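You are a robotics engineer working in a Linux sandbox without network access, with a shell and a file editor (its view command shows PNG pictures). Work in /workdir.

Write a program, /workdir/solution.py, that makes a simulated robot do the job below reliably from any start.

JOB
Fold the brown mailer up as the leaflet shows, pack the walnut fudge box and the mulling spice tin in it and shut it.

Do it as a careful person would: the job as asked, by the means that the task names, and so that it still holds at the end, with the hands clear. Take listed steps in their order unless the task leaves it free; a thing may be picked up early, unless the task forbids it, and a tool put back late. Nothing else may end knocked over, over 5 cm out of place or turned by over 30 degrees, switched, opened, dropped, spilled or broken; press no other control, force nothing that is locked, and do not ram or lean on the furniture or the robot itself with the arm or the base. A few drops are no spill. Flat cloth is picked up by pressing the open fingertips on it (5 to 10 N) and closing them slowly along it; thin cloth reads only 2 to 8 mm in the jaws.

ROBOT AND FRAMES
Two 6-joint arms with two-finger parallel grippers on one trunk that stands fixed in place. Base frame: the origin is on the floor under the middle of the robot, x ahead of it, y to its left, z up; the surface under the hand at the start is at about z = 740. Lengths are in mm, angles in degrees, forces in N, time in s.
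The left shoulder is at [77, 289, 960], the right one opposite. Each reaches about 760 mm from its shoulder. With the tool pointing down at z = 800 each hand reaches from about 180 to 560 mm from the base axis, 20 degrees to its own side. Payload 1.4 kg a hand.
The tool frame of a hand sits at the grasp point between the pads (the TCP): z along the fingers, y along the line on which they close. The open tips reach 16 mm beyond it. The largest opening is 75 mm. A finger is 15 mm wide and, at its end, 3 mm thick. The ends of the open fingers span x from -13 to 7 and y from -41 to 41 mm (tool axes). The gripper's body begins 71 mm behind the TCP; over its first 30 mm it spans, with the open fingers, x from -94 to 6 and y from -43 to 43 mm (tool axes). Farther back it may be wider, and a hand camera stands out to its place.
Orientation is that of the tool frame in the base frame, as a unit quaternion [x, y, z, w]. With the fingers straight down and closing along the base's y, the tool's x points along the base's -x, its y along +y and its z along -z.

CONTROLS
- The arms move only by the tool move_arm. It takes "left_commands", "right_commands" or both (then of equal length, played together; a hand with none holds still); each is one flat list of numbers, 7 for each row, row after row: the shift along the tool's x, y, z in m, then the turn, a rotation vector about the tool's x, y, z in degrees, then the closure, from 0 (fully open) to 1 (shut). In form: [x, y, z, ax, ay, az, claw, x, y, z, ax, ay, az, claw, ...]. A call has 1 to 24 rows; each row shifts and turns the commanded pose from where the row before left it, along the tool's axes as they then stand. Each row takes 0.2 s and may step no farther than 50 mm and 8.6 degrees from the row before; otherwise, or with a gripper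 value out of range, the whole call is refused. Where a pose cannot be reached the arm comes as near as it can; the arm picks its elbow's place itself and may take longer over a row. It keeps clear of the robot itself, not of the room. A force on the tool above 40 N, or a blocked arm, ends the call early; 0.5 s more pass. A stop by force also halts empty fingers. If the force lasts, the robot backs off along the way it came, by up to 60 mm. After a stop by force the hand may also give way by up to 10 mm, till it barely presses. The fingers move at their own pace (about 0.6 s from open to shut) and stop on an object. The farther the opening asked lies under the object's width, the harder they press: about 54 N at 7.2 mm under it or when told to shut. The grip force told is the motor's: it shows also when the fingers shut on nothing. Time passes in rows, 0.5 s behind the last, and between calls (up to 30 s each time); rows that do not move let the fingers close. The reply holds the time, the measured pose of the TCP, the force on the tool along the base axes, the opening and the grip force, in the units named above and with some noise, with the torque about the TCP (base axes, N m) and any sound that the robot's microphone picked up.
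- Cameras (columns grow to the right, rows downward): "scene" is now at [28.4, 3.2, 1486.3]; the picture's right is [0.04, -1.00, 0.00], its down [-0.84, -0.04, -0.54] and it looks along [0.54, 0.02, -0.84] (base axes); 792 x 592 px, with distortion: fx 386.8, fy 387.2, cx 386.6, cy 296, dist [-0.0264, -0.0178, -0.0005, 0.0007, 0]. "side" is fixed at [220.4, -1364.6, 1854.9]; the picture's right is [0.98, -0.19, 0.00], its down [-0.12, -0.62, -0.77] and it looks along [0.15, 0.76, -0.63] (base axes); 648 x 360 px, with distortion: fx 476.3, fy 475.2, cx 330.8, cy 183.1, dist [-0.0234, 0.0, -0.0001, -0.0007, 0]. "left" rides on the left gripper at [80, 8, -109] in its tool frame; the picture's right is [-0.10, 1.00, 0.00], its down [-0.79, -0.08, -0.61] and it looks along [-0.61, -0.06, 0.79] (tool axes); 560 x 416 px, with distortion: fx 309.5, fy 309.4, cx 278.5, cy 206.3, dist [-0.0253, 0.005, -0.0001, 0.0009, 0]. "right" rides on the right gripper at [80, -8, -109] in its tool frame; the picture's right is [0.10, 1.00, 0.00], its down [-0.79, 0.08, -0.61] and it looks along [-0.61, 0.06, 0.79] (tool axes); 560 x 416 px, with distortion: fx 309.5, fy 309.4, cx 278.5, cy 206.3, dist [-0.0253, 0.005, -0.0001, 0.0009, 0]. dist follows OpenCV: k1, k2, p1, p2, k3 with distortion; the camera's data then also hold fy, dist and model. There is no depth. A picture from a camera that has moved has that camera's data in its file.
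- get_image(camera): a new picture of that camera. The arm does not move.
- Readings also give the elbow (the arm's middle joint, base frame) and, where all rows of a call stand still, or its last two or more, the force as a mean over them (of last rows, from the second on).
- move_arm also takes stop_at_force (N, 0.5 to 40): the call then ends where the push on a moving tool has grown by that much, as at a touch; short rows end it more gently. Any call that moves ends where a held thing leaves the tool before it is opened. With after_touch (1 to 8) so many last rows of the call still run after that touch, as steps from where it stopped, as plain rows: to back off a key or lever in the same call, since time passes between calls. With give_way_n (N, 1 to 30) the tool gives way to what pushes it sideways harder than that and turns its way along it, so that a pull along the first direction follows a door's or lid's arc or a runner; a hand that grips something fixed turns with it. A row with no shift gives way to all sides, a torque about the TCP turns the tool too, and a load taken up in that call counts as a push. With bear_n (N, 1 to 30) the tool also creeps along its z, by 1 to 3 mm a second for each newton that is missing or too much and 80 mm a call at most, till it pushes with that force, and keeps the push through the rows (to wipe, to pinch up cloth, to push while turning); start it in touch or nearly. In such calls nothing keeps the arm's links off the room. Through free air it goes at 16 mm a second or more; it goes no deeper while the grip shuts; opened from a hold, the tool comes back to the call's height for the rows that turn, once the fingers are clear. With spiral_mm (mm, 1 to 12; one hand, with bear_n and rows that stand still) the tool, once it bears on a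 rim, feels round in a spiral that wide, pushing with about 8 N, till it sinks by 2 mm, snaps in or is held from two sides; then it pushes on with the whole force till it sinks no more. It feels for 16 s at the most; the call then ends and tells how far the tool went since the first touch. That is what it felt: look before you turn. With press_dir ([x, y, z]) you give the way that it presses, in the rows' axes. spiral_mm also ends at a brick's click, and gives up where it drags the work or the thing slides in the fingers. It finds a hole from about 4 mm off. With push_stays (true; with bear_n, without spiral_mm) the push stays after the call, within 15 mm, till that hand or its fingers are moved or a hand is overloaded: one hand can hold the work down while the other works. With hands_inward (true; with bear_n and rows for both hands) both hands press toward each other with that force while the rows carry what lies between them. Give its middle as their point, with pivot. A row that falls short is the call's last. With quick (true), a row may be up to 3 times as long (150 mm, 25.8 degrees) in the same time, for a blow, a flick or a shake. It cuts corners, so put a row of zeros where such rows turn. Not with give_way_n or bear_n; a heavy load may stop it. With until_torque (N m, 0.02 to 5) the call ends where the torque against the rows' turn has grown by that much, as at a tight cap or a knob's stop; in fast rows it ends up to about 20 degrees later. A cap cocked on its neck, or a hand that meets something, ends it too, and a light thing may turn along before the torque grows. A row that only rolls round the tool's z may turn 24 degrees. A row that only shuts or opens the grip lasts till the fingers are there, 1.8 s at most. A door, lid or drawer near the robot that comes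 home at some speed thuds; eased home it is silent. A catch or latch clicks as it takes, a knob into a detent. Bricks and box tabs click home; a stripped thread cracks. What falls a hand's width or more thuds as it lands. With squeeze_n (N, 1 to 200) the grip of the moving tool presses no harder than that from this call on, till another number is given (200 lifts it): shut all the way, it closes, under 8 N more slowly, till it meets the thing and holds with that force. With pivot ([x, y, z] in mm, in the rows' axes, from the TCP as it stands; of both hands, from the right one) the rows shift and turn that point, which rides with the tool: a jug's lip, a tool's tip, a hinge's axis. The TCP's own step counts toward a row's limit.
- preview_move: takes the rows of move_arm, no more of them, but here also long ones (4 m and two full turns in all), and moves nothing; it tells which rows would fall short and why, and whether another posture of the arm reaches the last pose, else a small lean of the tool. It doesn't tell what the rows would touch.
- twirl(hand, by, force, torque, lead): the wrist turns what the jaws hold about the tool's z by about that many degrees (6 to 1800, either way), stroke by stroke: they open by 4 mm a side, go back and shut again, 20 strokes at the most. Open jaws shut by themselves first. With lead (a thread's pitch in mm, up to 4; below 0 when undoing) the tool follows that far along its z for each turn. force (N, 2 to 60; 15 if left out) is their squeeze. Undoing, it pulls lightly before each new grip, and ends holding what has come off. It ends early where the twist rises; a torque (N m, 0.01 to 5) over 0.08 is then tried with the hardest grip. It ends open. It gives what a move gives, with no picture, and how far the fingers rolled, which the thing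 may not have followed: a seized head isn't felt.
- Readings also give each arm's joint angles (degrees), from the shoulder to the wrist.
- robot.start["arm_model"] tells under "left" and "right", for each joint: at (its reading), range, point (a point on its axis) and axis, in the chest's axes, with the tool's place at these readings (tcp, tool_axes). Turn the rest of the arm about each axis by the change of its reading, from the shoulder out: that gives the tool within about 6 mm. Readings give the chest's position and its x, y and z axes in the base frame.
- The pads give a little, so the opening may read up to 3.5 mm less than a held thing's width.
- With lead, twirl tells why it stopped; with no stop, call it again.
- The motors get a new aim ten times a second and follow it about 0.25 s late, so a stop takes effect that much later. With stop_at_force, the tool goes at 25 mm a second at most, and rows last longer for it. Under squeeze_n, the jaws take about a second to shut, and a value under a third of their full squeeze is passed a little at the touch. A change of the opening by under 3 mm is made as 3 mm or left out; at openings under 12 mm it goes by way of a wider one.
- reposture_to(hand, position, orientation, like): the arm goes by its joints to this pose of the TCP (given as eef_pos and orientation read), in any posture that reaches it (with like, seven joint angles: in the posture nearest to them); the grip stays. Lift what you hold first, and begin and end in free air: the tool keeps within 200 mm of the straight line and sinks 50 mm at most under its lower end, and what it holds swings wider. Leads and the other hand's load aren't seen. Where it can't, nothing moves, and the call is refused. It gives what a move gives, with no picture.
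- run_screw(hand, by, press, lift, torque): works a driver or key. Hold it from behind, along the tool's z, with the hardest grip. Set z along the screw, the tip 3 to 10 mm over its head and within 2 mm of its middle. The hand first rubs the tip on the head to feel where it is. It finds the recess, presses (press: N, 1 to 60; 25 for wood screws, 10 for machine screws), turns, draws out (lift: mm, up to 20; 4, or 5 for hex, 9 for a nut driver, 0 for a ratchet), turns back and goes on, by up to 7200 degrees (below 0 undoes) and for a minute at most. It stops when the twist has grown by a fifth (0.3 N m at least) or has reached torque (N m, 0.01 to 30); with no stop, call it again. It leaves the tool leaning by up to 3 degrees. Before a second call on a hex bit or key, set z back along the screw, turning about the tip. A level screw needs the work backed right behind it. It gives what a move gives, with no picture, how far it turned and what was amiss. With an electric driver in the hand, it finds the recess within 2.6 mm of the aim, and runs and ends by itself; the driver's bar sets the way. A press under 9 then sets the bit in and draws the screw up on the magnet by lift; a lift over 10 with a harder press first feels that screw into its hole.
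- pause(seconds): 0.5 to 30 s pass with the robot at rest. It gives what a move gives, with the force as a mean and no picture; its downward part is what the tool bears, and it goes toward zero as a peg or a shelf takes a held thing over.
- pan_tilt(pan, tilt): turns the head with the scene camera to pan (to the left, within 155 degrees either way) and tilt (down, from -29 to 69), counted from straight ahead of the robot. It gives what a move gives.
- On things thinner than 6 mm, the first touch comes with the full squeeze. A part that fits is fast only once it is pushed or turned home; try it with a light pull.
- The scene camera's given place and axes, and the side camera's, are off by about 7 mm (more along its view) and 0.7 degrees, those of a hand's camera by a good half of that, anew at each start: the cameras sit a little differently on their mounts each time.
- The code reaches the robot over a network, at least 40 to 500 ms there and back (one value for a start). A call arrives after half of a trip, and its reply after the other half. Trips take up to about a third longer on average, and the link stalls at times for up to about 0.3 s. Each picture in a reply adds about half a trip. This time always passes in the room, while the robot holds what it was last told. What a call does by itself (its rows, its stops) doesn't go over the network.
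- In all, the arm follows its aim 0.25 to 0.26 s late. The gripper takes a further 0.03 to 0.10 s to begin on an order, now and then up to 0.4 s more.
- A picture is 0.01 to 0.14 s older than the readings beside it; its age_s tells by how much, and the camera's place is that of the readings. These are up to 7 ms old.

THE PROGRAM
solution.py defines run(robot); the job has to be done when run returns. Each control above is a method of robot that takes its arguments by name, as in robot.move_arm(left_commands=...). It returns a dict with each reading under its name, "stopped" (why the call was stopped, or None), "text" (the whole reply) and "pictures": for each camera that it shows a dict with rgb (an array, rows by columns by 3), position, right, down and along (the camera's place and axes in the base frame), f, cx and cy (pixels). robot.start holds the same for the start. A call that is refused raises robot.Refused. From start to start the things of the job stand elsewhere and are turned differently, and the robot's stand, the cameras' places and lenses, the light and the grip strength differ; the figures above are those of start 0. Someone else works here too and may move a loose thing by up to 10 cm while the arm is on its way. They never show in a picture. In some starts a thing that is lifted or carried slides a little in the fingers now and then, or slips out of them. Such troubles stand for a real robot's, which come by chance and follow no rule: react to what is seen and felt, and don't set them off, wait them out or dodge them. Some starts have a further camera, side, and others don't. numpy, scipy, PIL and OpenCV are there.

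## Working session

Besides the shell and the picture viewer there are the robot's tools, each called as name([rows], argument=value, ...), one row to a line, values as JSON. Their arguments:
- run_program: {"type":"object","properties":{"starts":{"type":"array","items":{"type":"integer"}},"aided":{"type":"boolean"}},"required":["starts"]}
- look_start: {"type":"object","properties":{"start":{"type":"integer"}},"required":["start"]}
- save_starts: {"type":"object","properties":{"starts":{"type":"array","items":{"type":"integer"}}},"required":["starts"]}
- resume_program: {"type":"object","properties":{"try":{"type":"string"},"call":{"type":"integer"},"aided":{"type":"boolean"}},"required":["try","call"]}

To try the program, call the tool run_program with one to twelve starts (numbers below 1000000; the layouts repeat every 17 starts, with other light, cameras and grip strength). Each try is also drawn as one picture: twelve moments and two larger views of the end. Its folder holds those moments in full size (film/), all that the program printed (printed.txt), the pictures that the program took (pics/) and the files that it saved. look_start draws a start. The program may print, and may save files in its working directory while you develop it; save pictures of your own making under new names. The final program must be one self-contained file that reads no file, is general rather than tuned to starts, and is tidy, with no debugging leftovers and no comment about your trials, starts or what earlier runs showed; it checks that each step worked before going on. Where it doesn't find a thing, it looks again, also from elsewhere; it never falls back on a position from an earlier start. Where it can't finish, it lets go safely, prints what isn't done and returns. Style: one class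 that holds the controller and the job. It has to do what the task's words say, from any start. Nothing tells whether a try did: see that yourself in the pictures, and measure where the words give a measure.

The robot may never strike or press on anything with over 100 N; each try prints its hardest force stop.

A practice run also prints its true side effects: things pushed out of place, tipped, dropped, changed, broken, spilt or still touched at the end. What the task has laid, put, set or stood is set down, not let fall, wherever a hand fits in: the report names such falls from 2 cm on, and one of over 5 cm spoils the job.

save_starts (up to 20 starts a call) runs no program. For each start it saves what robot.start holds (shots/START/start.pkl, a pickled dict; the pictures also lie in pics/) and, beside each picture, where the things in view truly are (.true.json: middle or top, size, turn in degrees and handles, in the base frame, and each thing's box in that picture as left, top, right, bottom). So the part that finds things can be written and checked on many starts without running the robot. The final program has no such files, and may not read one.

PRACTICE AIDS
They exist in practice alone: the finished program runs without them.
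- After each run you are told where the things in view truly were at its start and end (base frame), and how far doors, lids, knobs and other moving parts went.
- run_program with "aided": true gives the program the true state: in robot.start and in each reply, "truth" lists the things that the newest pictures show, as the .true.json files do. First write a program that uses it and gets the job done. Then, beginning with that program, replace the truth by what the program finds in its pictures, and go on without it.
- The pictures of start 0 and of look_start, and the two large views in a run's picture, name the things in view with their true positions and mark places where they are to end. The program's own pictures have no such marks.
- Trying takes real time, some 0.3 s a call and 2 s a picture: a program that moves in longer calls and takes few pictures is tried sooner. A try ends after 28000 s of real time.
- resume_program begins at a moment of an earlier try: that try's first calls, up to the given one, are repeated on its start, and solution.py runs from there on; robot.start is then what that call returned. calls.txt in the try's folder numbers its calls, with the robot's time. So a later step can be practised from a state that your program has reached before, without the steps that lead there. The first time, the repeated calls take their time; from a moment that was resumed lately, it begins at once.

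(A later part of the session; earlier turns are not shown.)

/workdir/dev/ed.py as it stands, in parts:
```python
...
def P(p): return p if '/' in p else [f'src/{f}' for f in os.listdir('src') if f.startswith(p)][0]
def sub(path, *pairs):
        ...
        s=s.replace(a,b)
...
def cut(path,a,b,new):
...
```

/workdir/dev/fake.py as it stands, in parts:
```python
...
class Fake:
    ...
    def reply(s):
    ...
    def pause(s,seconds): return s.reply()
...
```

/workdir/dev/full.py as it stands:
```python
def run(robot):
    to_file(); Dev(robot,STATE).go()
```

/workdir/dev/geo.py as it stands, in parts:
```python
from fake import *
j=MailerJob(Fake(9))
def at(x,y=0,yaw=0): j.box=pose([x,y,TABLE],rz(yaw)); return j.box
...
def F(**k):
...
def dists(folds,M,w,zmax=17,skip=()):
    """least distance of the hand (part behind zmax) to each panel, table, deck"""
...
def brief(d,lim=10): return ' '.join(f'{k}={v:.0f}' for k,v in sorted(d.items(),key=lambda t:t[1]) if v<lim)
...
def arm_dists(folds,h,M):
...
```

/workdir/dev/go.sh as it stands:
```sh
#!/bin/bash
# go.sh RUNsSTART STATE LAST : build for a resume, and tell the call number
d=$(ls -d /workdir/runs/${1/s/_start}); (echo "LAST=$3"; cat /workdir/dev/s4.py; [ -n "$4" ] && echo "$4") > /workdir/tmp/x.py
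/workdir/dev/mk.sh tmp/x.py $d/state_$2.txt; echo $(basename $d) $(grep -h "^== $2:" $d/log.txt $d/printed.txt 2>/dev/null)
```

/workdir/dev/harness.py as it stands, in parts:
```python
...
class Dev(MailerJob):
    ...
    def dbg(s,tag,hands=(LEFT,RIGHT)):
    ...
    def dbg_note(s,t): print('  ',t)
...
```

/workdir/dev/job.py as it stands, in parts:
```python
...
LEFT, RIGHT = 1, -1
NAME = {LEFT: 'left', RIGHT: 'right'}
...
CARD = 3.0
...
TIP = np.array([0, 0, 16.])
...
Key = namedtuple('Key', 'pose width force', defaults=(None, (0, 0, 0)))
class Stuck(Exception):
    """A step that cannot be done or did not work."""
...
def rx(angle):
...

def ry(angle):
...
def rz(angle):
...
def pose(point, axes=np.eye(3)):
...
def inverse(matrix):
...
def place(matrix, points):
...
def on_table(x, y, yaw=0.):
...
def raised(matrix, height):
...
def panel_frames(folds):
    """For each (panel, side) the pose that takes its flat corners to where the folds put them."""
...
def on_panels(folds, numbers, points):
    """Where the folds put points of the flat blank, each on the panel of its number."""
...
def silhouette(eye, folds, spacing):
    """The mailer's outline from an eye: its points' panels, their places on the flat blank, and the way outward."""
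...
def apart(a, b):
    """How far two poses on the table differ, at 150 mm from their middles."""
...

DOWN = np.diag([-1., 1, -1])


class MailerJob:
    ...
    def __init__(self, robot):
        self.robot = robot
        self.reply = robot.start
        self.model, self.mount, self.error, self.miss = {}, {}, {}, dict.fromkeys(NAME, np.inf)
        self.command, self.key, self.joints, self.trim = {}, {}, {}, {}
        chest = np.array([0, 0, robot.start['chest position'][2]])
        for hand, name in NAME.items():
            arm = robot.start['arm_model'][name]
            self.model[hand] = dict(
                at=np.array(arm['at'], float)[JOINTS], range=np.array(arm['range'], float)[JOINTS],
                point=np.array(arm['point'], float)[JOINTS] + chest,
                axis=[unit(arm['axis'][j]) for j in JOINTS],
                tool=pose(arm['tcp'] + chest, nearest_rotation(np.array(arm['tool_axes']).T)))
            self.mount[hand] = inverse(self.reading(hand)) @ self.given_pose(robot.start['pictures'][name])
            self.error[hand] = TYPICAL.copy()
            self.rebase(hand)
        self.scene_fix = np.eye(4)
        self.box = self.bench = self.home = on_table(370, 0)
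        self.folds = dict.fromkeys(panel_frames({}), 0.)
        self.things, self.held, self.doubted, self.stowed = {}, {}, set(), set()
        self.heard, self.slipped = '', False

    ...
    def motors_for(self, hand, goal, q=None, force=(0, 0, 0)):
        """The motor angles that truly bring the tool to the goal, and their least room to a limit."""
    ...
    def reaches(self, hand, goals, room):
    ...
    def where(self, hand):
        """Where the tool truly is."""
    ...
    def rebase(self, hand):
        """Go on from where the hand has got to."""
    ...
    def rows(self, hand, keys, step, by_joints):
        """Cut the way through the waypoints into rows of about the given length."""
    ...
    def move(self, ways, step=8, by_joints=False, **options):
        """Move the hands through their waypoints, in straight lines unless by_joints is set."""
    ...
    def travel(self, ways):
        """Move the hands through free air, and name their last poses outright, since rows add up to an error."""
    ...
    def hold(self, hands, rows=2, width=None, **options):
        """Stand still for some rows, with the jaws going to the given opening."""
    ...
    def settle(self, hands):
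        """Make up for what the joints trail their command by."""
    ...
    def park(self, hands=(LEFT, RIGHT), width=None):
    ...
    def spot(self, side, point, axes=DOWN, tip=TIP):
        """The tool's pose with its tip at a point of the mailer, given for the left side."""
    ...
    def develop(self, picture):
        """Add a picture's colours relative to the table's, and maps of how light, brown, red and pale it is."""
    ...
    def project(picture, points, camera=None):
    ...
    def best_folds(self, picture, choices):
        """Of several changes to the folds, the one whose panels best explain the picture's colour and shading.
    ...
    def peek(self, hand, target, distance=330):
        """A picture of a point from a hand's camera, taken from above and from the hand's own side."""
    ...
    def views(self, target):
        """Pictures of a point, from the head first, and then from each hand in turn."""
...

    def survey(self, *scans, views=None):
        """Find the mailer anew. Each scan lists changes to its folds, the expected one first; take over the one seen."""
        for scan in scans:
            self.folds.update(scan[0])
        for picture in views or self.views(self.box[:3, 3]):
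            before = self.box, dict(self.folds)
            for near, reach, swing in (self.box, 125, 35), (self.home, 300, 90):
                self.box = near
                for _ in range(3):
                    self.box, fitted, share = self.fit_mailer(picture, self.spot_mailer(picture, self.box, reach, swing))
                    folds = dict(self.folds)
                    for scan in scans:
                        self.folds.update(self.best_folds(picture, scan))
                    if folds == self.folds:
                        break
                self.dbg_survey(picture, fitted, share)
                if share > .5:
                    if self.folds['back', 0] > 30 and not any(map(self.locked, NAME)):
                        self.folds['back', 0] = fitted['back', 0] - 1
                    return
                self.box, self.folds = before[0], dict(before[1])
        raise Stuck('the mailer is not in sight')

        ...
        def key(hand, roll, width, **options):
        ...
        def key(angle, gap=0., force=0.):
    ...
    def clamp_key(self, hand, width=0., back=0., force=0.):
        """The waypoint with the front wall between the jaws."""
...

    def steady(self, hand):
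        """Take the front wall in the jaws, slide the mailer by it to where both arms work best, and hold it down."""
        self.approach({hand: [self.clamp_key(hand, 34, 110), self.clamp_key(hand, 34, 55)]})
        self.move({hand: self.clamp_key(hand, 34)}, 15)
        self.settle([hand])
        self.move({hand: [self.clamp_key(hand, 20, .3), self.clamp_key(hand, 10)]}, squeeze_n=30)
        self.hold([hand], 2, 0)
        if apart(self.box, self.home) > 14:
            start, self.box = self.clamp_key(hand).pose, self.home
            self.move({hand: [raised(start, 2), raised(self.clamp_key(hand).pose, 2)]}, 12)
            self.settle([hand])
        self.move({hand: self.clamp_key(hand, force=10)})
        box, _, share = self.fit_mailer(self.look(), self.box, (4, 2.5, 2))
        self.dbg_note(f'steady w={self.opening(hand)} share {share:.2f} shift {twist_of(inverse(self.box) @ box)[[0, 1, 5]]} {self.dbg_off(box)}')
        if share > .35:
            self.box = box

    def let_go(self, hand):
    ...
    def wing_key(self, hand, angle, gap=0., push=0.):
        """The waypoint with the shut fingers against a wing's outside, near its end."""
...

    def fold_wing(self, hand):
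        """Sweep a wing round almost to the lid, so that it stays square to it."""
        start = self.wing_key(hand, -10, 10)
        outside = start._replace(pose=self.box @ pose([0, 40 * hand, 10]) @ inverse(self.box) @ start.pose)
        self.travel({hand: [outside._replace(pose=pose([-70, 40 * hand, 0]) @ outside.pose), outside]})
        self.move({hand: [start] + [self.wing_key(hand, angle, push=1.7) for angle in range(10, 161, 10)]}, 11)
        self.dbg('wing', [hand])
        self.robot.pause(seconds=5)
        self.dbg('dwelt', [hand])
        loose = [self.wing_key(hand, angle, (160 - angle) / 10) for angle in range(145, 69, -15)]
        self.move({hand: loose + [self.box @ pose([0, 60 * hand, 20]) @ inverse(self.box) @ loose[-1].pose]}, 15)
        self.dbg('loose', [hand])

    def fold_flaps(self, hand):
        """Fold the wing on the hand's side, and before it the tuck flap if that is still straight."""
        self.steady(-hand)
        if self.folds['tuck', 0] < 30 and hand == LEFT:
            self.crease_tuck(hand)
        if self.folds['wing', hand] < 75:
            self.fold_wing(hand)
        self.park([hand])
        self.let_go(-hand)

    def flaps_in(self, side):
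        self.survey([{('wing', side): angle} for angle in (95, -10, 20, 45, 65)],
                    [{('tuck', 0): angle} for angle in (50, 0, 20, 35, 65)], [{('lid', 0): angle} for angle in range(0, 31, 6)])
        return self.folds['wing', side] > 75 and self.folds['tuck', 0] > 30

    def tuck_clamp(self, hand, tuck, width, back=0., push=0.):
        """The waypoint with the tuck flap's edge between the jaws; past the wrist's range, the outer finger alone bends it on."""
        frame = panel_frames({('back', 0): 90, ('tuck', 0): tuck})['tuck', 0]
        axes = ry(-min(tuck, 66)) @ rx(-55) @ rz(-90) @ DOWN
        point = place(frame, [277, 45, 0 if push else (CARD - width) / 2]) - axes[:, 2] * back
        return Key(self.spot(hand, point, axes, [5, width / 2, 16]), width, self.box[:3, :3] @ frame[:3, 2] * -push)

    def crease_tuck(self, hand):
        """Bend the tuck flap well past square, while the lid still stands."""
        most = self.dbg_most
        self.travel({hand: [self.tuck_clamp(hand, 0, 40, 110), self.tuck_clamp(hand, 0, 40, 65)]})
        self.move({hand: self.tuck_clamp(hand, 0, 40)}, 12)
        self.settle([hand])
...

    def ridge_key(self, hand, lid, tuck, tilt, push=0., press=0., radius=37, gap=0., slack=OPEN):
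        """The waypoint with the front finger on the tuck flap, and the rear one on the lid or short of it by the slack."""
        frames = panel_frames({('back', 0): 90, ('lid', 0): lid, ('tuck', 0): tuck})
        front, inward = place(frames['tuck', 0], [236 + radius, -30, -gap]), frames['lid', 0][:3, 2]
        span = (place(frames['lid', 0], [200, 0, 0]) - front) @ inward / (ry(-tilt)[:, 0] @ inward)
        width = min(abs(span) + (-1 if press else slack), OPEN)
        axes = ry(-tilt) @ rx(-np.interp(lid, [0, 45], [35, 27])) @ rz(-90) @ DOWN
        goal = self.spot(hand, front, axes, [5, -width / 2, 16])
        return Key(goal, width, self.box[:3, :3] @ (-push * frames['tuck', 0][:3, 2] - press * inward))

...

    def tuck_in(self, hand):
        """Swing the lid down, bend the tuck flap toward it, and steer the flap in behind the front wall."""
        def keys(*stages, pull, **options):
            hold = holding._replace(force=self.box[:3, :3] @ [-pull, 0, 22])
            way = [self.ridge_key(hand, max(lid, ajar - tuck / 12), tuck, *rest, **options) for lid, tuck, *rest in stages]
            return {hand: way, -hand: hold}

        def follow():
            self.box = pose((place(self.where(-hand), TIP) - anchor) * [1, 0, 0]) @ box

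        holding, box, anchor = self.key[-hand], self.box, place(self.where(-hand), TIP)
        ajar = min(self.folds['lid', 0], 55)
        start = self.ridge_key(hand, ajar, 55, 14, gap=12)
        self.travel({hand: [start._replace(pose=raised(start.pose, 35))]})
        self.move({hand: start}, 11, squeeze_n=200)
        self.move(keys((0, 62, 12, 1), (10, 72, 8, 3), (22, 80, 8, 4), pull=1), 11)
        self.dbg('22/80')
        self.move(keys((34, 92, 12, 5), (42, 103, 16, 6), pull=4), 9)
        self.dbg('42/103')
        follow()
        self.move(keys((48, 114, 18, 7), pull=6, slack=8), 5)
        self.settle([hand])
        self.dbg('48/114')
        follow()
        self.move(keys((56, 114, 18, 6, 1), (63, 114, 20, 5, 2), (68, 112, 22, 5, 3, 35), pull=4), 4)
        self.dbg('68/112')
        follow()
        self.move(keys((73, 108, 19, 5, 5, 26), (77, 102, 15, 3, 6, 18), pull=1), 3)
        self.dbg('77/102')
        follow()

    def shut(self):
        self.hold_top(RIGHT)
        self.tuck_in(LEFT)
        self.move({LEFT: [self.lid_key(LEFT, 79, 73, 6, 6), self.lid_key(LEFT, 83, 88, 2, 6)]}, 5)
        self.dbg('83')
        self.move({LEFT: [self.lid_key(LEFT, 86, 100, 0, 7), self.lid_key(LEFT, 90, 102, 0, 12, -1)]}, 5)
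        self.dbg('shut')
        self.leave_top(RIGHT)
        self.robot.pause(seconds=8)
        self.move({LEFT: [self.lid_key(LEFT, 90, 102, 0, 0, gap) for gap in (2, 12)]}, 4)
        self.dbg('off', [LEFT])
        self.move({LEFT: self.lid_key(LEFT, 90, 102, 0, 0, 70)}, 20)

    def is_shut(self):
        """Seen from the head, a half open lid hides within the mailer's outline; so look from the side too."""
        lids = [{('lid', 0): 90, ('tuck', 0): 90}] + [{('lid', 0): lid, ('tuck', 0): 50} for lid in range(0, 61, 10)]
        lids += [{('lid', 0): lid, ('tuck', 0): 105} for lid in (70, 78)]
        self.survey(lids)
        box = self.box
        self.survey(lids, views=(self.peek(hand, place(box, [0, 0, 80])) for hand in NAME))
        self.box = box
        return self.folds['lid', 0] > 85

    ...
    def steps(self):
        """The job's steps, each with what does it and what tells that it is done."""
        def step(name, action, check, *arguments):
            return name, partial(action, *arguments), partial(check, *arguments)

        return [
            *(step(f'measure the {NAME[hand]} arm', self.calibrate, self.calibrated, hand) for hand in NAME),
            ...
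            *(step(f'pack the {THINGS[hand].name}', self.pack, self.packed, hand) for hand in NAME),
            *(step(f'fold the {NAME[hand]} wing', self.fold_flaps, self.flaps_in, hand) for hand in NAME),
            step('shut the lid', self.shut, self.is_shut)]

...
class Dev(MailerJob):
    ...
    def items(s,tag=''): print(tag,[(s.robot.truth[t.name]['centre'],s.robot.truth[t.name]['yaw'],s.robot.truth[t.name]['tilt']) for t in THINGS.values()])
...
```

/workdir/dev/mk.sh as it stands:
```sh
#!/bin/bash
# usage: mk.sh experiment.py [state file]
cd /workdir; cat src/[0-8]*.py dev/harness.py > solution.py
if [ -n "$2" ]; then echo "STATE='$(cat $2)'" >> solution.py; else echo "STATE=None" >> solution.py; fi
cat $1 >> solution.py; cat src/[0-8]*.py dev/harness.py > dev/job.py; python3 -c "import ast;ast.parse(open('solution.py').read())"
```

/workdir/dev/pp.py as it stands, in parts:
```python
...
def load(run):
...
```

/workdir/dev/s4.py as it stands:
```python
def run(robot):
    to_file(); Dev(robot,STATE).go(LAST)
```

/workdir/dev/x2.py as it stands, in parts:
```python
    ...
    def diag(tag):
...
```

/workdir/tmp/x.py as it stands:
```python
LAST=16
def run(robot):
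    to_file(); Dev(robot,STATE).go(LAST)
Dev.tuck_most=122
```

```bash
cd /workdir/dev; cat > /tmp/e.py <<'EOF'
from ed import *
cut('7','    def fold_wing(self, hand):','    def ridge_key(','''    def fold_wing(self, hand):
        """Sweep a wing round almost to the lid, so that it stays a little more than square to it."""
        self.steady(-hand)
        start = self.wing_key(hand, -10, 10)
        outside = start._replace(pose=self.box @ pose([0, 40 * hand, 10]) @ inverse(self.box) @ start.pose)
        self.travel({hand: [outside._replace(pose=pose([-70, 40 * hand, 0]) @ outside.pose), outside]})
        self.move({hand: [start] + [self.wing_key(hand, angle, push=1.7) for angle in range(5, 166, 10)]}, 11)
        self.dbg('wing', [hand])
        self.robot.pause(seconds=7)
        loose = [self.wing_key(hand, angle, (165 - angle) / 10) for angle in range(150, 74, -15)]
        self.move({hand: loose + [self.box @ pose([0, 60 * hand, 20]) @ inverse(self.box) @ loose[-1].pose]}, 15)
        self.dbg('loose', [hand])
        self.park([hand])
        self.let_go(-hand)

    def wing_in(self, side):
        self.survey([{('wing', side): angle} for angle in (96, -10, 20, 45, 65)], self.lid_scan())
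        return self.folds['wing', side] > 75

    @staticmethod
    def lid_scan():
        return [{('lid', 0): angle} for angle in (0, -6, 6, 12, 18, 24, 30)]

    def tuck_clamp(self, roll, lid, width, back=0.):
        """The waypoint with the left hand level, and the end of the tuck flap between its jaws."""
        frame = panel_frames({('back', 0): 90, ('lid', 0): lid, ('tuck', 0): roll - lid})['tuck', 0]
        axes = ry(-roll) @ rx(-90) @ rz(-90) @ DOWN
        return Key(self.spot(LEFT, place(frame, [266, 61 + back, CARD / 2]), axes), width)

    def fold_tuck(self):
        """Roll the tuck flap well past square in the jaws; what the wrist's range lacks, the lid makes up by leaning back."""
        self.steady(RIGHT, on_table(440, -75))
        lid = self.folds['lid', 0]
        roll = lid + self.folds['tuck', 0]
        most = next((angle for angle in range(110, 96, -2) if self.reaches(LEFT, [self.tuck_clamp(angle, -10, 0).pose], 3)), 96)
        self.travel({LEFT: [self.tuck_clamp(roll, lid, 44, back) for back in (150, 95)]})
        self.move({LEFT: self.tuck_clamp(roll, lid, 44, 30)}, 15)
        self.settle([LEFT])
        self.move({LEFT: self.tuck_clamp(roll, lid, 44)}, 10)
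        self.dbg('round', [LEFT])
        self.hold([LEFT], 4, 0, squeeze_n=25)
        self.dbg('clamped', [LEFT])
        self.move({LEFT: [self.tuck_clamp(*stage, 0) for stage in np.linspace((roll, lid), (most, most - 117), 10)]}, 8)
        self.dbg(f'rolled {most}')
        self.robot.pause(seconds=8)
        self.move({LEFT: self.tuck_clamp(85, -4, 0)}, 8)
        self.move({LEFT: [self.tuck_clamp(78, -3, 20), *[self.tuck_clamp(68, -2, 40)] * 2]}, 5, squeeze_n=200)
        self.dbg('loose', [LEFT])
        self.move({LEFT: self.tuck_clamp(68, -2, 40, 95)}, 18)
        self.park([LEFT])
        self.let_go(RIGHT)

    def tuck_bent(self):
        self.survey([{('tuck', 0): angle} for angle in (66, 0, 20, 35, 50)], self.lid_scan())
        return self.folds['tuck', 0] > 55

''')
cut('7','    def tuck_in(self, hand):','    def shut(self):','''    def tuck_in(self, hand):
        """Swing the lid down, bend the tuck flap toward it, and steer the flap in behind the front wall."""
        def go(*stages, pull, step, **options):
            way = [self.ridge_key(hand, max(lid, ajar - tuck / 12), tuck, *rest, **options) for lid, tuck, *rest in stages]
            self.move({hand: way, -hand: holding._replace(force=self.box[:3, :3] @ [-pull, 0, 22])}, step)
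            self.dbg(f'{stages[-1][0]}/{stages[-1][1]}')
            if self.slipped or self.reply[NAME[hand] + '_grasp_force'] > 20:
                raise Stuck('the fingers have slipped off the tuck flap')
            self.box = pose((place(self.where(-hand), TIP) - anchor) * [1, 0, 0]) @ box

        holding, box, anchor = self.key[-hand], self.box, place(self.where(-hand), TIP)
        ajar = min(self.folds['lid', 0], 55)
        start = self.ridge_key(hand, ajar, 66, 14, gap=12)
        self.travel({hand: [start._replace(pose=raised(start.pose, 35))]})
        self.move({hand: start}, 11, squeeze_n=200)
        self.settle([hand])
        go((0, 67, 12, 0), (13, 73, 8, 1.5), (25, 82, 8, 2.5), pull=1, step=9)
        go((35, 93, 11, 3.5), (42, 103, 15, 4.5), pull=3, step=6, slack=7)
        go((48, 112, 18, 5), pull=4, step=5, slack=2)
        go((56, 114, 18, 5, 1), (63, 114, 20, 5, 2), pull=4, step=4)
        go((68, 112, 22, 4.5, 3, 35), pull=3, step=4)
        go((73, 108, 19, 4, 5, 26), (77, 102, 15, 3, 6, 18), pull=1, step=3)

''')
cut('7','        self.survey(lids)\n','        return self.folds[\'lid\', 0] > 85','''        self.survey(lids)
        self.folds.update(self.best_folds(self.peek(LEFT, place(self.box, [0, 0, 80])), lids))
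        self.dbg_note(f"lid {self.folds['lid', 0]} {self.dbg_costs}")
''')
sub('7',"{('lid', 0): lid, ('tuck', 0): 50} for lid in range(0, 61, 10)","{('lid', 0): lid, ('tuck', 0): 66} for lid in range(0, 61, 10)")
sub('6','''    def steady(self, hand):
        """Take the front wall in the jaws, slide the mailer by it to where both arms work best, and hold it down."""''','''    def steady(self, hand, goal=HOME):
        """Take the front wall in the jaws, slide the mailer by it to where the other arm works best, and hold it down."""''',
'''apart(self.box, self.home) > 14:
            start, self.box = self.clamp_key(hand).pose, self.home''','''apart(self.box, goal) > 14:
            start, self.box = self.clamp_key(hand).pose, goal''')
sub('0','DOWN = np.diag([-1., 1, -1])','DOWN = np.diag([-1., 1, -1])\nHOME = on_table(370, 0)')
sub('1' if 'self.home' in open(P('1')).read() else '0','self.box = self.bench = self.home = on_table(370, 0)','self.box = self.bench = HOME')
sub('2','(self.home, 300, 90)','(HOME, 300, 90)','''    def survey(self, *scans, views=None):''','''    def survey(self, *scans):''','views or self.views(','self.views(')
sub('8','''            *(step(f'fold the {NAME[hand]} wing', self.fold_flaps, self.flaps_in, hand) for hand in NAME),''','''            step('fold the tuck flap', self.fold_tuck, self.tuck_bent),
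            *(step(f'fold the {NAME[hand]} wing', self.fold_wing, self.wing_in, hand) for hand in NAME),''')
EOF
python3 /tmp/e.py; cd ..; grep -n "self.home" src/*.py dev/dry.py dev/harness.py; dev/mk.sh dev/full.py; cd dev; timeout 300 python3 dry.py 4 | tail -5
```

```text
src/1_arm.py:18:        self.box = self.bench = self.home = on_table(370, 0)
src/2_see.py:209:            for near, reach, swing in (self.box, 125, 35), (self.home, 300, 90):
src/3_cal.py:98:            self.home = pose([*np.mean([error[6:8] for error in self.error.values()], 0) / 2, 0]) @ on_table(400, 0)
src/6_sides.py:16:        if apart(self.box, self.home) > 14:
src/6_sides.py:17:            start, self.box = self.clamp_key(hand).pose, self.home
4 | survey 0.99  | survey 0.99  | survey 0.99  | survey 0.99  | survey 0.99  back=65 | survey 0.96  front=87 | survey 0.97  front=92 back=64 feL=88 beL=88 | survey 0.97  back=66 feR=88 beR=88 | survey 0.96  front=89 back=89 outerR=90 | survey 0.97  outerL=90 | survey 0.97  | survey 0.97  | survey 0.97  | survey 0.94  tuck=50 wingL=95 | survey 0.89  wingR=95 | survey 0.94  lid=90 tuck=90 | survey 0.70  | LOG 1:1 2:1 3:1 4:1 5:1 6:1 7:1 8:1 9:1 10:1 11:1 12:1 13:1 14:1 15:1 16:1 t 666.0 | LOG  done 16 t 666.0 | sim | 666Traceback (most recent call last):
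  File "/tmp/e.py", line 1, in <module>
    from ed import *
ModuleNotFoundError: No module named 'ed'
```

```bash
cd /workdir/dev; python3 - <<'EOF'
s=open('/tmp/e.py').read()
s=s.replace("self.steady(RIGHT, on_table(440, -75))","self.steady(RIGHT, (40, -75, 0))")
s=s.replace("def steady(self, hand, goal=HOME):","def steady(self, hand, shift=(0, 0, 0)):")
s=s.replace("""'''apart(self.box, self.home) > 14:
            start, self.box = self.clamp_key(hand).pose, self.home''','''apart(self.box, goal) > 14:
            start, self.box = self.clamp_key(hand).pose, goal''')""","""'''        if apart(self.box, self.home) > 14:
            start, self.box = self.clamp_key(hand).pose, self.home''','''        goal = self.home @ pose(shift)
        if apart(self.box, goal) > 14:
            start, self.box = self.clamp_key(hand).pose, goal''')""")
L=[l for l in s.split('\n') if not l.startswith("sub('0','DOWN") and not l.startswith("sub('1' if")]
s='\n'.join(L).replace("'(self.home, 300, 90)','(HOME, 300, 90)',","")
open('/tmp/e.py','w').write(s)
EOF
PYTHONPATH=. python3 /tmp/e.py; cd ..; grep -n "self.home\|HOME" src/*.py; dev/mk.sh dev/full.py; cd dev; timeout 300 python3 dry.py 4 | tail -5; cat dry.py
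```

```text
src/1_arm.py:18:        self.box = self.bench = self.home = on_table(370, 0)
src/2_see.py:209:            for near, reach, swing in (self.box, 125, 35), (self.home, 300, 90):
src/3_cal.py:98:            self.home = pose([*np.mean([error[6:8] for error in self.error.values()], 0) / 2, 0]) @ on_table(400, 0)
src/6_sides.py:16:        goal = self.home @ pose(shift)
4 | survey 0.99  | survey 0.99  | survey 0.99  | survey 0.99  | survey 0.99  back=65 | survey 0.96  front=87 | survey 0.97  front=92 back=64 feL=88 beL=88 | survey 0.97  back=66 feR=88 beR=88 | survey 0.96  front=89 back=89 outerR=90 | survey 0.97  outerL=90 | survey 0.97  | survey 0.97  | survey 0.97  | fold the tuck flap: the left hand cannot reach [499. 152. 948.] [ -2.  40. 109. -62.  -2.   3.] | survey 0.97  | fold the tuck flap: the left hand cannot reach [499. 152. 948.] [ -2.  40. 109. -62.  -2.   3.] | survey 0.97  | fold the tuck flap: the left hand cannot reach [499. 152. 948.] [ -2.  40. 109. -62.  -2.   3.] | survey 0.97  | GAVE UP | LOG 1:1 2:1 3:1 4:1 5:1 6:1 7:1 8:1 9:1 10:1 11:1 12:1 13:1 t 589.0 | LOG  done 13 t 589.0 | sim | 589
"""dry run of the whole flow on a fake robot whose world follows the plan: python3 dry.py N [first step] [-v]"""
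from fake import *
import io,contextlib
def side(h): return side_folds(h,90,90,90)
AFTER={5:{('back',0):66},6:{('front',0):85},7:{('back ear',1):88,('front ear',1):88},8:{('back ear',-1):88,('front ear',-1):88,('back',0):60},9:{**side(-1),('back',0):89,('front',0):89},10:side(1),14:{('tuck',0):50,('wing',1):94},15:{('wing',-1):94},16:{('lid',0):90,('tuck',0):90}}
class World(Fake):
    def __init__(s,n):
        Fake.__init__(s,n); s.folds={}; T={t['name']:t for t in s.truth}; s.things={h:on_table(*T[t.name]['centre'][:2],T[t.name]['yaw']) for h,t in THINGS.items()}; s.start.pop('truth'); s.truth=None; s.low=1e9
    def pan_tilt(s,pan,tilt): return s.reply()
    def get_image(s,camera):
        p=dict(s.start['pictures'][camera]); h={'left':1,'right':-1}.get(camera)
        if h:
            C=s.k.true_pose(h,s.q[h])@s.k.mount[h]; p.update(position=C[:3,3],right=C[:3,0],down=C[:3,1],along=C[:3,2])
        C=s.k.given_pose(p); im=np.zeros_like(p['rgb']); im[:]=(150,155,135); faces=[]
        for k,F in panel_frames(s.folds).items():
            o=panel_corners(*k)
            for z in (0,3) if F[2,2]<.99 else (3,): faces.append((place(s.B@F,np.c_[o,o[:,0]*0+z]),np.array([205,165,110])*(.45+.55*abs(F[:3,2]@unit([.2,.3,.9]))),0))
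        for hh,t in THINGS.items(): faces.append((place(s.things[hh],np.array([[-1,-1,1],[-1,1,1],[1,1,1],[1,-1,1]])*[t.length/2,t.width/2,t.level]),(200,200,185) if hh>0 else (170,30,30),-30*(s.folds.get(('lid',0),0)<45)))
        for o,col,b in sorted(faces,key=lambda f:-np.linalg.norm(f[0].mean(0)-C[:3,3])-f[2]):
            o=np.vstack([a+(b-a)*np.linspace(0,1,8)[:,None] for a,b in zip(o,np.roll(o,-1,0))])
            cv2.fillPoly(im,[(s.k.project(p,o,C).clip(-3e3,3e3)*16).astype(np.int32)],tuple(int(c) for c in col),cv2.LINE_AA,4)
        if h:
            for n,pt in hand_parts(s.w[h])[:10]: cv2.fillConvexPoly(im,cv2.convexHull((s.k.project(p,pt,s.k.mount[h])*16).astype(np.int32)),(50,50,50),cv2.LINE_AA,4)
        p['rgb']=im; s.last=im; return dict(pictures={camera:p},text='',stopped=None)
class Dry(Dev):
    def holds(s,hand): return True
    def spot_thing(s,p,t,near,reach): return (near,1) if np.linalg.norm((p['pose']-near)[:3,3])<260 else Dev.spot_thing(s,p,t,near,reach)
    def show(s,*a): pass
    def dbg_off(s,*a): return ''
    done=-1
    def dbg(s,tag,*a):
        s.heard='click'
        if tag in('up','deeper','top'): s.reply.update(left_width=56,right_width=56,left_grasp_force=9,right_grasp_force=9)
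    def mark(s,name): print('  t',round(W.t),'cpu',round(time.process_time()))
    def calibrate(s,hand):
        if '-c' in sys.argv: return Dev.calibrate(s,hand)
        s.miss[hand]=1
    def set_down(s,goals):
        Dev.set_down(s,goals)
        for h,g in goals.items(): W.things[h]=on_table(g[0,3],g[1,3])
    def look(s,hand=None):
        if s.done in(6,7,8,9) and s.key[1].width+s.key[-1].width==0 or s.done in (6,): W.B=s.box
        return MailerJob.look(s,hand)
    def attempt(s,name,action,check):
        def act():
            action(); W.B=s.box if s.done>2 else W.B; W.folds.update(AFTER.get(s.done+1,{}))
            if s.done+1 in(12,13): h=1 if s.done==11 else -1; W.things[h]=s.box@pose([12,0,s.shelf(h)],rz(90))
        Dev.attempt(s,name,act,check)
if __name__=='__main__':
    import os; os.chdir('/workdir/tmp')
    for n in eval(sys.argv[1]) if ',' in sys.argv[1] or '(' in sys.argv[1] else [int(sys.argv[1])]:
        W=World(n); j=Dry(W); out=io.StringIO()
        with contextlib.redirect_stdout(sys.stdout if '-v' in sys.argv else out):
            j.park(); j.find_blank(); j.done=0; j.log=[]; j.go()
        L=out.getvalue().split('\n'); print(n,*[l for l in L if l and not l.startswith(('  ','##'))],'sim',round(W.t),sep=' | ')
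```

```bash
cd /workdir/dev; cat > /tmp/e.py <<'EOF'
from ed import *
sub('7','[266, 61 + back, CARD / 2]','[266 + back, 61 + back / 4, CARD / 2]',
'for back in (150, 95)]})\n        self.move({LEFT: self.tuck_clamp(roll, lid, 44, 30)}, 15)','for back in (110, 70)]})\n        self.move({LEFT: self.tuck_clamp(roll, lid, 44, 42)}, 15)',
'self.tuck_clamp(68, -2, 40, 95)','self.tuck_clamp(68, -2, 40, 60)')
sub('dev/dry.py',"14:{('tuck',0):50,('wing',1):94},15:{('wing',-1):94},16:{","14:{('tuck',0):66},15:{('wing',1):94},16:{('wing',-1):94},17:{")
EOF
PYTHONPATH=. python3 /tmp/e.py; cd ..; dev/mk.sh dev/full.py; cd dev; timeout 300 python3 dry.py 4 | tail -5 | cut -c330-; cat > y1.py <<'EOF'
from geo import *
at(440,-75,0)
fo=F(front=90,back=90,front_ear=90,back_ear=90,outer=90,top=90,inner=90)
j.folds.update(fo); j.rebase(1); j.park([1])
def chk(tag,keys,f):
    P=j.rows(1,keys,35,True); worst={}
    for k,q in P:
        for n,d in {**dists(f,k.pose,k.width),**arm_dists(f,1,k.pose)}.items(): worst[n]=min(worst.get(n,99),d)
    print(tag,len(P),brief(worst,45)); j.key[1],j.joints[1]=P[-1]
chk('in',[j.tuck_clamp(0,0,44,b) for b in(110,70)],fo)
k=j.tuck_clamp(68,-2,40,60); j.key[1]=k; j.joints[1],r=j.motors_for(1,k.pose); print(r)
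chk('out',[pose([280,430,960],DOWN)],{**fo,('tuck',0):68})
EOF
python3 y1.py
```

```text
survey 0.86  tuck=66 | survey 0.94  wingL=96 | survey 0.89  wingR=96 | survey 0.95  lid=90 tuck=90 | LOG 1:1 2:1 3:1 4:1 5:1 6:1 7:1 8:1 9:1 10:1 11:1 12:1 13:1 14:2 15:1 16:1 17:1 t 755.6 | LOG 14:2 done 17 t 755.6 | sim | 756Traceback (most recent call last):
  File "/workdir/dev/y1.py", line 4, in <module>
    j.folds.update(fo); j.rebase(1); j.park([1])
                                     ~~~~~~^^^^^
  File "/workdir/dev/job.py", line 446, in park
    self.travel(ways)
    ~~~~~~~~~~~^^^^^^
  File "/workdir/dev/job.py", line 425, in travel
    self.dbg_drift(hand)
    ^^^^^^^^^^^^^^
AttributeError: 'MailerJob' object has no attribute 'dbg_drift'
```

```bash
cd /workdir/dev; sed -i 's/^j=MailerJob(Fake(9))/MailerJob.dbg_drift=MailerJob.dbg=lambda *a:None\nj=MailerJob(Fake(9))/' geo.py; python3 y1.py; timeout 300 python3 dry.py 4 -v | grep -A14 "## fold the tuck" | cut -c1-200
```

```text
in 24 
11.044734506634398
out 30 tuck=20
## fold the tuck flap
   steady w=0.0 share 0.10 shift [12.4 11.3  2.2] 
survey 0.86  tuck=50
   steady w=0.0 share 0.86 shift [ 0. -0. -0.] 
survey 0.86  tuck=66
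  t 622 cpu 40
## fold the left wing
   steady w=0.0 share 0.00 shift [0. 0. 0.] 
survey 0.94  wingL=96
  t 665 cpu 42
## fold the right wing
   steady w=0.0 share 0.95 shift [-0. -0. -0.] 
survey 0.89  wingR=96
  t 705 cpu 45
## shut the lid
```

```bash
cd /workdir/dev; cat > /tmp/e.py <<'EOF'
from ed import *
sub('7','(66, 0, 20, 35, 50)','(66, 0, 20, 40)')
EOF
PYTHONPATH=. python3 /tmp/e.py; cd ..; dev/go.sh 064s5 13 17
```

```text
064_start5 == 13: call 387 t=779.8 cpu=44
```

resume_program(try="064_start5", call=387, aided=true)

```text
start 5: the program ran to its end; ended at 1060 s after 144 calls; force stops 0; side effects: none; picture: runs/070_start5/film.png
truly, at the start (base frame, mm): brown mailer middle [413.0, -81.0, 741.0], turned -98.0 degrees; walnut fudge box middle [437.0, 274.0, 750.0], turned -103.0 degrees; brown mailer inside top [416.0, -82.0, 743.0], turned -98.0 degrees; mulling spice tin middle [479.0, -360.0, 749.0], turned -97.0 degrees; brown mailer right front ear middle [308.0, -189.0, 741.0], turned to -0.0 degrees (shut 90.0, open 0.0); brown mailer left front ear middle [341.0, 51.0, 741.0], turned to -0.0 degrees (shut 90.0, open 0.0); brown mailer right outer wall middle [395.0, -210.0, 741.0], turned to -0.0 degrees (shut 90.0, open 0.0); brown mailer right wall top middle [390.0, -245.0, 741.0], turned to 0.0 degrees (shut 90.0, open 0.0); brown mailer right inner wall middle [386.0, -279.0, 741.0], turned to 0.0 degrees (shut 90.0, open 0.0); brown mailer front wall middle [323.0, -69.0, 741.0], turned to 0.0 degrees (shut 90.0, open 0.0); brown mailer right back ear middle [485.0, -213.0, 741.0], turned to 0.0 degrees (shut 90.0, open 0.0); brown mailer left outer wall middle [430.0, 48.0, 741.0], turned to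 -0.0 degrees (shut 90.0, open 0.0); brown mailer left wall top middle [435.0, 82.0, 741.0], turned to 0.0 degrees (shut 90.0, open 0.0); brown mailer left inner wall middle [439.0, 116.0, 741.0], turned to 0.0 degrees (shut 90.0, open 0.0); brown mailer back wall middle [502.0, -93.0, 741.0], turned to -0.0 degrees (shut 90.0, open 0.0); brown mailer right lid wing middle [576.0, -215.0, 741.0], turned to 0.0 degrees (shut 90.0, open 0.0)
truly, at the end (base frame, mm): brown mailer middle [406.0, -11.0, 741.0], turned -103.0 degrees; walnut fudge box middle [417.0, -11.0, 753.0], turned 78.0 degrees; brown mailer inside top [410.0, -12.0, 743.0], turned -103.0 degrees; mulling spice tin middle [415.0, -16.0, 772.0], turned -102.0 degrees; brown mailer right wall top middle [385.0, -104.0, 804.0], turned to 92.7 degrees (shut 90.0, open 0.0); brown mailer right outer wall middle [385.0, -107.0, 773.0], turned to 89.6 degrees (shut 90.0, open 0.0); brown mailer right front ear middle [353.0, -96.0, 772.0], turned to 89.5 degrees (shut 90.0, open 0.0); brown mailer right lid wing middle [385.0, -92.0, 793.0], turned to 98.3 degrees (shut 90.0, open 0.0); brown mailer right inner wall middle [386.0, -100.0, 773.0], turned to 86.6 degrees (shut 90.0, open 0.0); brown mailer left wall top middle [427.0, 82.0, 804.0], turned to 90.7 degrees (shut 90.0, open 0.0); brown mailer left outer wall middle [427.0, 85.0, 773.0], turned to 89.6 degrees (shut 90.0, open 0.0); brown mailer left lid wing middle [421.0, 72.0, 793.0], turned to 98.1 degrees (shut 90.0, open 0.0); brown mailer left inner wall middle [426.0, 79.0, 773.0], turned to 88.6 degrees (shut 90.0, open 0.0)
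truly, parts that move: brown mailer right front ear turns from 90 (shut) to 0 (open) degrees: -0 at the start, -0 to 90.2 on the way, 89.5 at the end; brown mailer left front ear turns from 90 (shut) to 0 (open) degrees: -0 at the start, -0 to -0 on the way, -0 at the end; brown mailer right outer wall turns from 90 (shut) to 0 (open) degrees: -0 at the start, -0 to 90.4 on the way, 89.6 at the end; brown mailer right wall top turns from 90 (shut) to 0 (open) degrees: 0 at the start, 0 to 92.9 on the way, 92.7 at the end; brown mailer right inner wall turns from 90 (shut) to 0 (open) degrees: 0 at the start, 0 to 86.7 on the way, 86.6 at the end; brown mailer front wall turns from 90 (shut) to 0 (open) degrees: 0 at the start, 0 to 89.7 on the way, 89.5 at the end; brown mailer right back ear turns from 90 (shut) to 0 (open) degrees: 0 at the start, 0 to 0 on the way, 0 at the end; brown mailer left outer wall turns from 90 (shut) to 0 (open) degrees: -0 at the start, -0 to 89.6 on the way, 89.6 at the end
LOG 5:2 12:2 17:2 done 17 t 1059.9
```

```bash
cd /workdir; python3 dev/lg.py 070s5 14 17 | cut -c1-200
```

```text
## fold the tuck flap
   steady w=2.7 share 0.82 shift [-0.2 -0.3  0.2] off[2.3 0.5 0.2]
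403 round box[429,-78,0,0] bw=89 fw=90 liw=88 low=90 lwt=91 riw=86 row=90 rwt=93 | l[83,61,203.8]/[38,61,203.5] F[0,0,0] w43 g0
404 clamped  | l[61,62,202.7] F[0,0,0] w3 g24
406 rolled 110 tf=112 | l[43,62,171.8] F[-3,3,4] w3 g24 r[-57,-49,39.3] F[-1,0,9] w3 g29
409 loose tf=66 | l[46,63,207.3]/[31,62,167.6] F[0,0,-1] w40 g0
420 true box[431,-78,-1,0] survey 0.92 off[ 2.3 -0.2  0.4] front=89 back=89 tuck=66 feL=88 feR=88 beL=88 beR=88 outerL=90 outerR=90
== 14: call 421 t=850.1 cpu=3
## fold the left wing
   steady w=2.7 share 0.76 shift [ 0.4 -4.4 -0.7] off[ 2.  -1.5  0.3]
435 wing box[389,-5,-1,0] llw=171 lid=-5 | l[51,43,121] F[-4,1,0] w0 g43
437 loose llw=102 lid=-1 | l[18,169,132.2] F[-1,0,-1] w0 g43
446 true box[390,-3,-1,0] survey 0.79 off[ 2.7 -0.6  0.6] wingL=96
== 15: call 447 t=904 cpu=6
## fold the right wing
   steady w=2.7 share 0.70 shift [ 0.9  0.7 -0.1] off[2.5 0.1 0.5]
459 wing lid=-5 rlw=166 | r[49,-44,120.4] F[-3,-1,1] w0 g43
461 loose lid=-1 rlw=99 | r[18,-171,133.5] F[2,0,-2] w0 g43
470 true  survey 0.85 off[ 2.8 -0.8 -0.4] wingR=96
== 16: call 471 t=954.6 cpu=9
## shut the lid
476 top  | r[-7,-94,65.5]/[-7,-104,57.9] F[0,-5,20] w11 g4
481 25/82 lid=22 tf=91 | l[57,-32,170.9]/[-19,-31,158.8] F[1,-1,2] w75 g0 r[-7,-94,65.4]/[-7,-105,57.8] F[-1,-2,19] w11 g5
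482 42/103 lid=30 tf=115 | l[19,-31,137.6]/[-31,-31,122.9] F[0,0,4] w49 g1 r[-8,-94,65.5]/[-8,-105,57.9] F[-3,-3,18] w11 g4
  [483] stopped in row 3 (left hand): the held thing left the tool
484 48/112 box[392,-2,-1,0] lid=44 | l[8,-32,125.5]/[-34,-32,110.6] F[-6,3,7] w43 g6 r[-7,-95,65.6]/[-7,-105,57.8] F[-3,-1,18] w11 g6
shut the lid: the fingers have slipped off the tuck flap
  [485] left hand out of reach,approached as far as the arm can: row 1 (row 1: the arm can't take that pose from this posture; short by 0 mm and 3 degrees)
   drift left [9.3,-0.2,-0.4,0.1,0.2,0] left 1.2
   drift right [-2.1,-0.2,24.1,-9.1,2.3,-0.8] left 0.6
493 true box[411,11,-9,0] llw=98 tf=64 survey 0.89 off[ 1.8 -0.9 -0.1] lid=20
   lid 20 [50317.7 74801.2 46736.5 26333.6 45580.3 55484.7 57157.7 58581.3 49998.3 50327. ]
503 top lid=17 rfe=90 | r[-9,-94,66]/[-9,-105,58.3] F[0,-1,20] w11 g6
508 25/82 lid=29 tf=83 | l[51,-31,166.5]/[-25,-31,156.8] F[1,-2,2] w74 g1 r[-9,-93,66.2]/[-9,-104,58.4] F[-1,-2,17] w11 g5
509 42/103 lid=45 tf=112 | l[15,-31,132.7]/[-35,-31,118.9] F[-1,-1,3] w49 g0 r[-8,-93,66.3]/[-8,-104,58.5] F[-2,-1,18] w11 g5
510 48/112 lid=52 tf=116 | l[6,-30,120]/[-38,-31,106] F[-3,0,2] w44 g0 r[-7,-94,66]/[-7,-104,58.3] F[-3,-2,17] w11 g4
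511 63/114 lid=64 | l[4,-31,98.6]/[-43,-32,81.3] F[-4,2,7] w48 g5 r[-7,-94,66]/[-7,-105,58.3] F[-1,-1,16] w11 g4
512 68/112 lid=70 | l[2,-32,92.1]/[-44,-33,73] F[-1,-1,4] w47 g2 r[-6,-93,66.3]/[-6,-104,58.6] F[-1,0,17] w11 g5
  [513] stopped in row 4 (left hand): the held thing left the tool
514 77/102 box[417,10,-10,0] lid=78 tf=99 | l[-13,-33,82.6]/[-55,-33,70.4] F[-1,-2,4] w42 g4 r[-13,-93,65.3]/[-13,-104,57.4] F[-1,0,20] w11 g6
shut the lid: the fingers have slipped off the tuck flap
   drift left [-8.5,-2.2,8.8,2,-0.9,0.5] left 0.7
   drift right [-8.4,0.6,37.8,-10.2,-2.6,-0.7] left 0.8
525 true box[406,-11,-13,0] survey 0.88 off[ 2.3 -0.9  0.8] lid=50
   lid 90 [21719.8 69566.6 57392.8 45957.1 39856.  39980.6 40409.  38030.2 23137.1 21764.6]
== 17: call 531 t=1059.9 cpu=16
```

View /workdir/runs/070_start5/film/11_1060s.png

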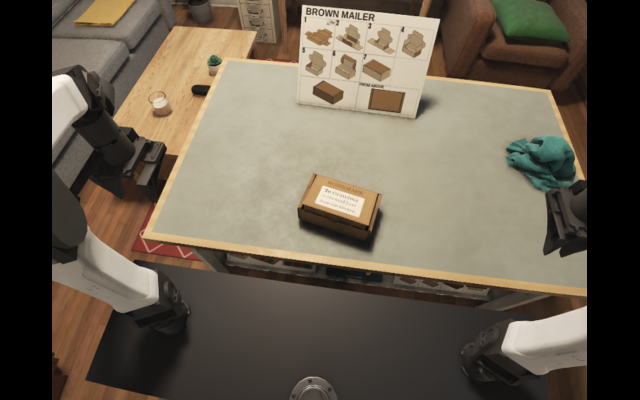

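```bash
cd /workdir; cat dev/pp.py; cat > dev/y2.py <<'EOF'
from geo import *
import pickle
P=pickle.load(open('/workdir/runs/070_start5/pics.pkl','rb'))
print([(p['n'],p['hand']) for p in P])
p=j.develop(P[-1]); j.box=p['box']
fo=F(front=89,back=89,front_ear=88,back_ear=88,outer=90,top=90,inner=90,wing=96)
im=cv2.resize(p['rgb'],None,fx=2,fy=2)
for L,T,c in (90,90,(0,255,0)),(76,101,(255,0,0)):
    f={**fo,('lid',0):L,('tuck',0):T}
    n,fl,o=silhouette(place(inverse(j.box),p['pose'][:3,3]),f,5)
    for q in j.project(p,place(j.box,on_panels(f,n,fl))): cv2.circle(im,tuple((q*2+.5).astype(int)),1,c,-1)
cv2.imwrite('/workdir/tmp/a.png',im[:640,200:1000,::-1])
print(place(inverse(j.box),p['pose'][:3,3]))
EOF
cd dev; python3 y2.py
```

```text
import pickle,glob,sys,numpy as np
def load(run):
    out=[]
    for d in sorted(glob.glob(f'/workdir/runs/{run}*')):
        try: P=pickle.load(open(d+'/pics.pkl','rb'))
        except Exception as e: continue
        for i,p in enumerate(P): p['id']=f"{d.split('/')[-1][:3]}s{d.split('start')[-1]}:{i}"; out.append(p)
    return out
if __name__=='__main__':
    for r in sys.argv[1:]:
        for p in load(r):
            if p['hand']: continue
            T=p['truth']; ab=lambda n:''.join(w[0] for w in n.split()) if ' ' in n else n
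            print(p['id'],p['n'],T['brown mailer']['centre'][:2],T['brown mailer']['yaw'],' '.join(f"{ab(n)}={t['now']:.0f}" for n,t in sorted(T.items()) if 'now' in t and n in p['seen'] and abs(t['now'])>=2))
[(390, None), (398, None), (420, None), (424, None), (432, None), (446, None), (450, None), (456, None), (470, None), (474, None), (493, None), (496, 1), (501, None), (525, None), (528, 1)]
[-54.3 178.6 348.2]
```

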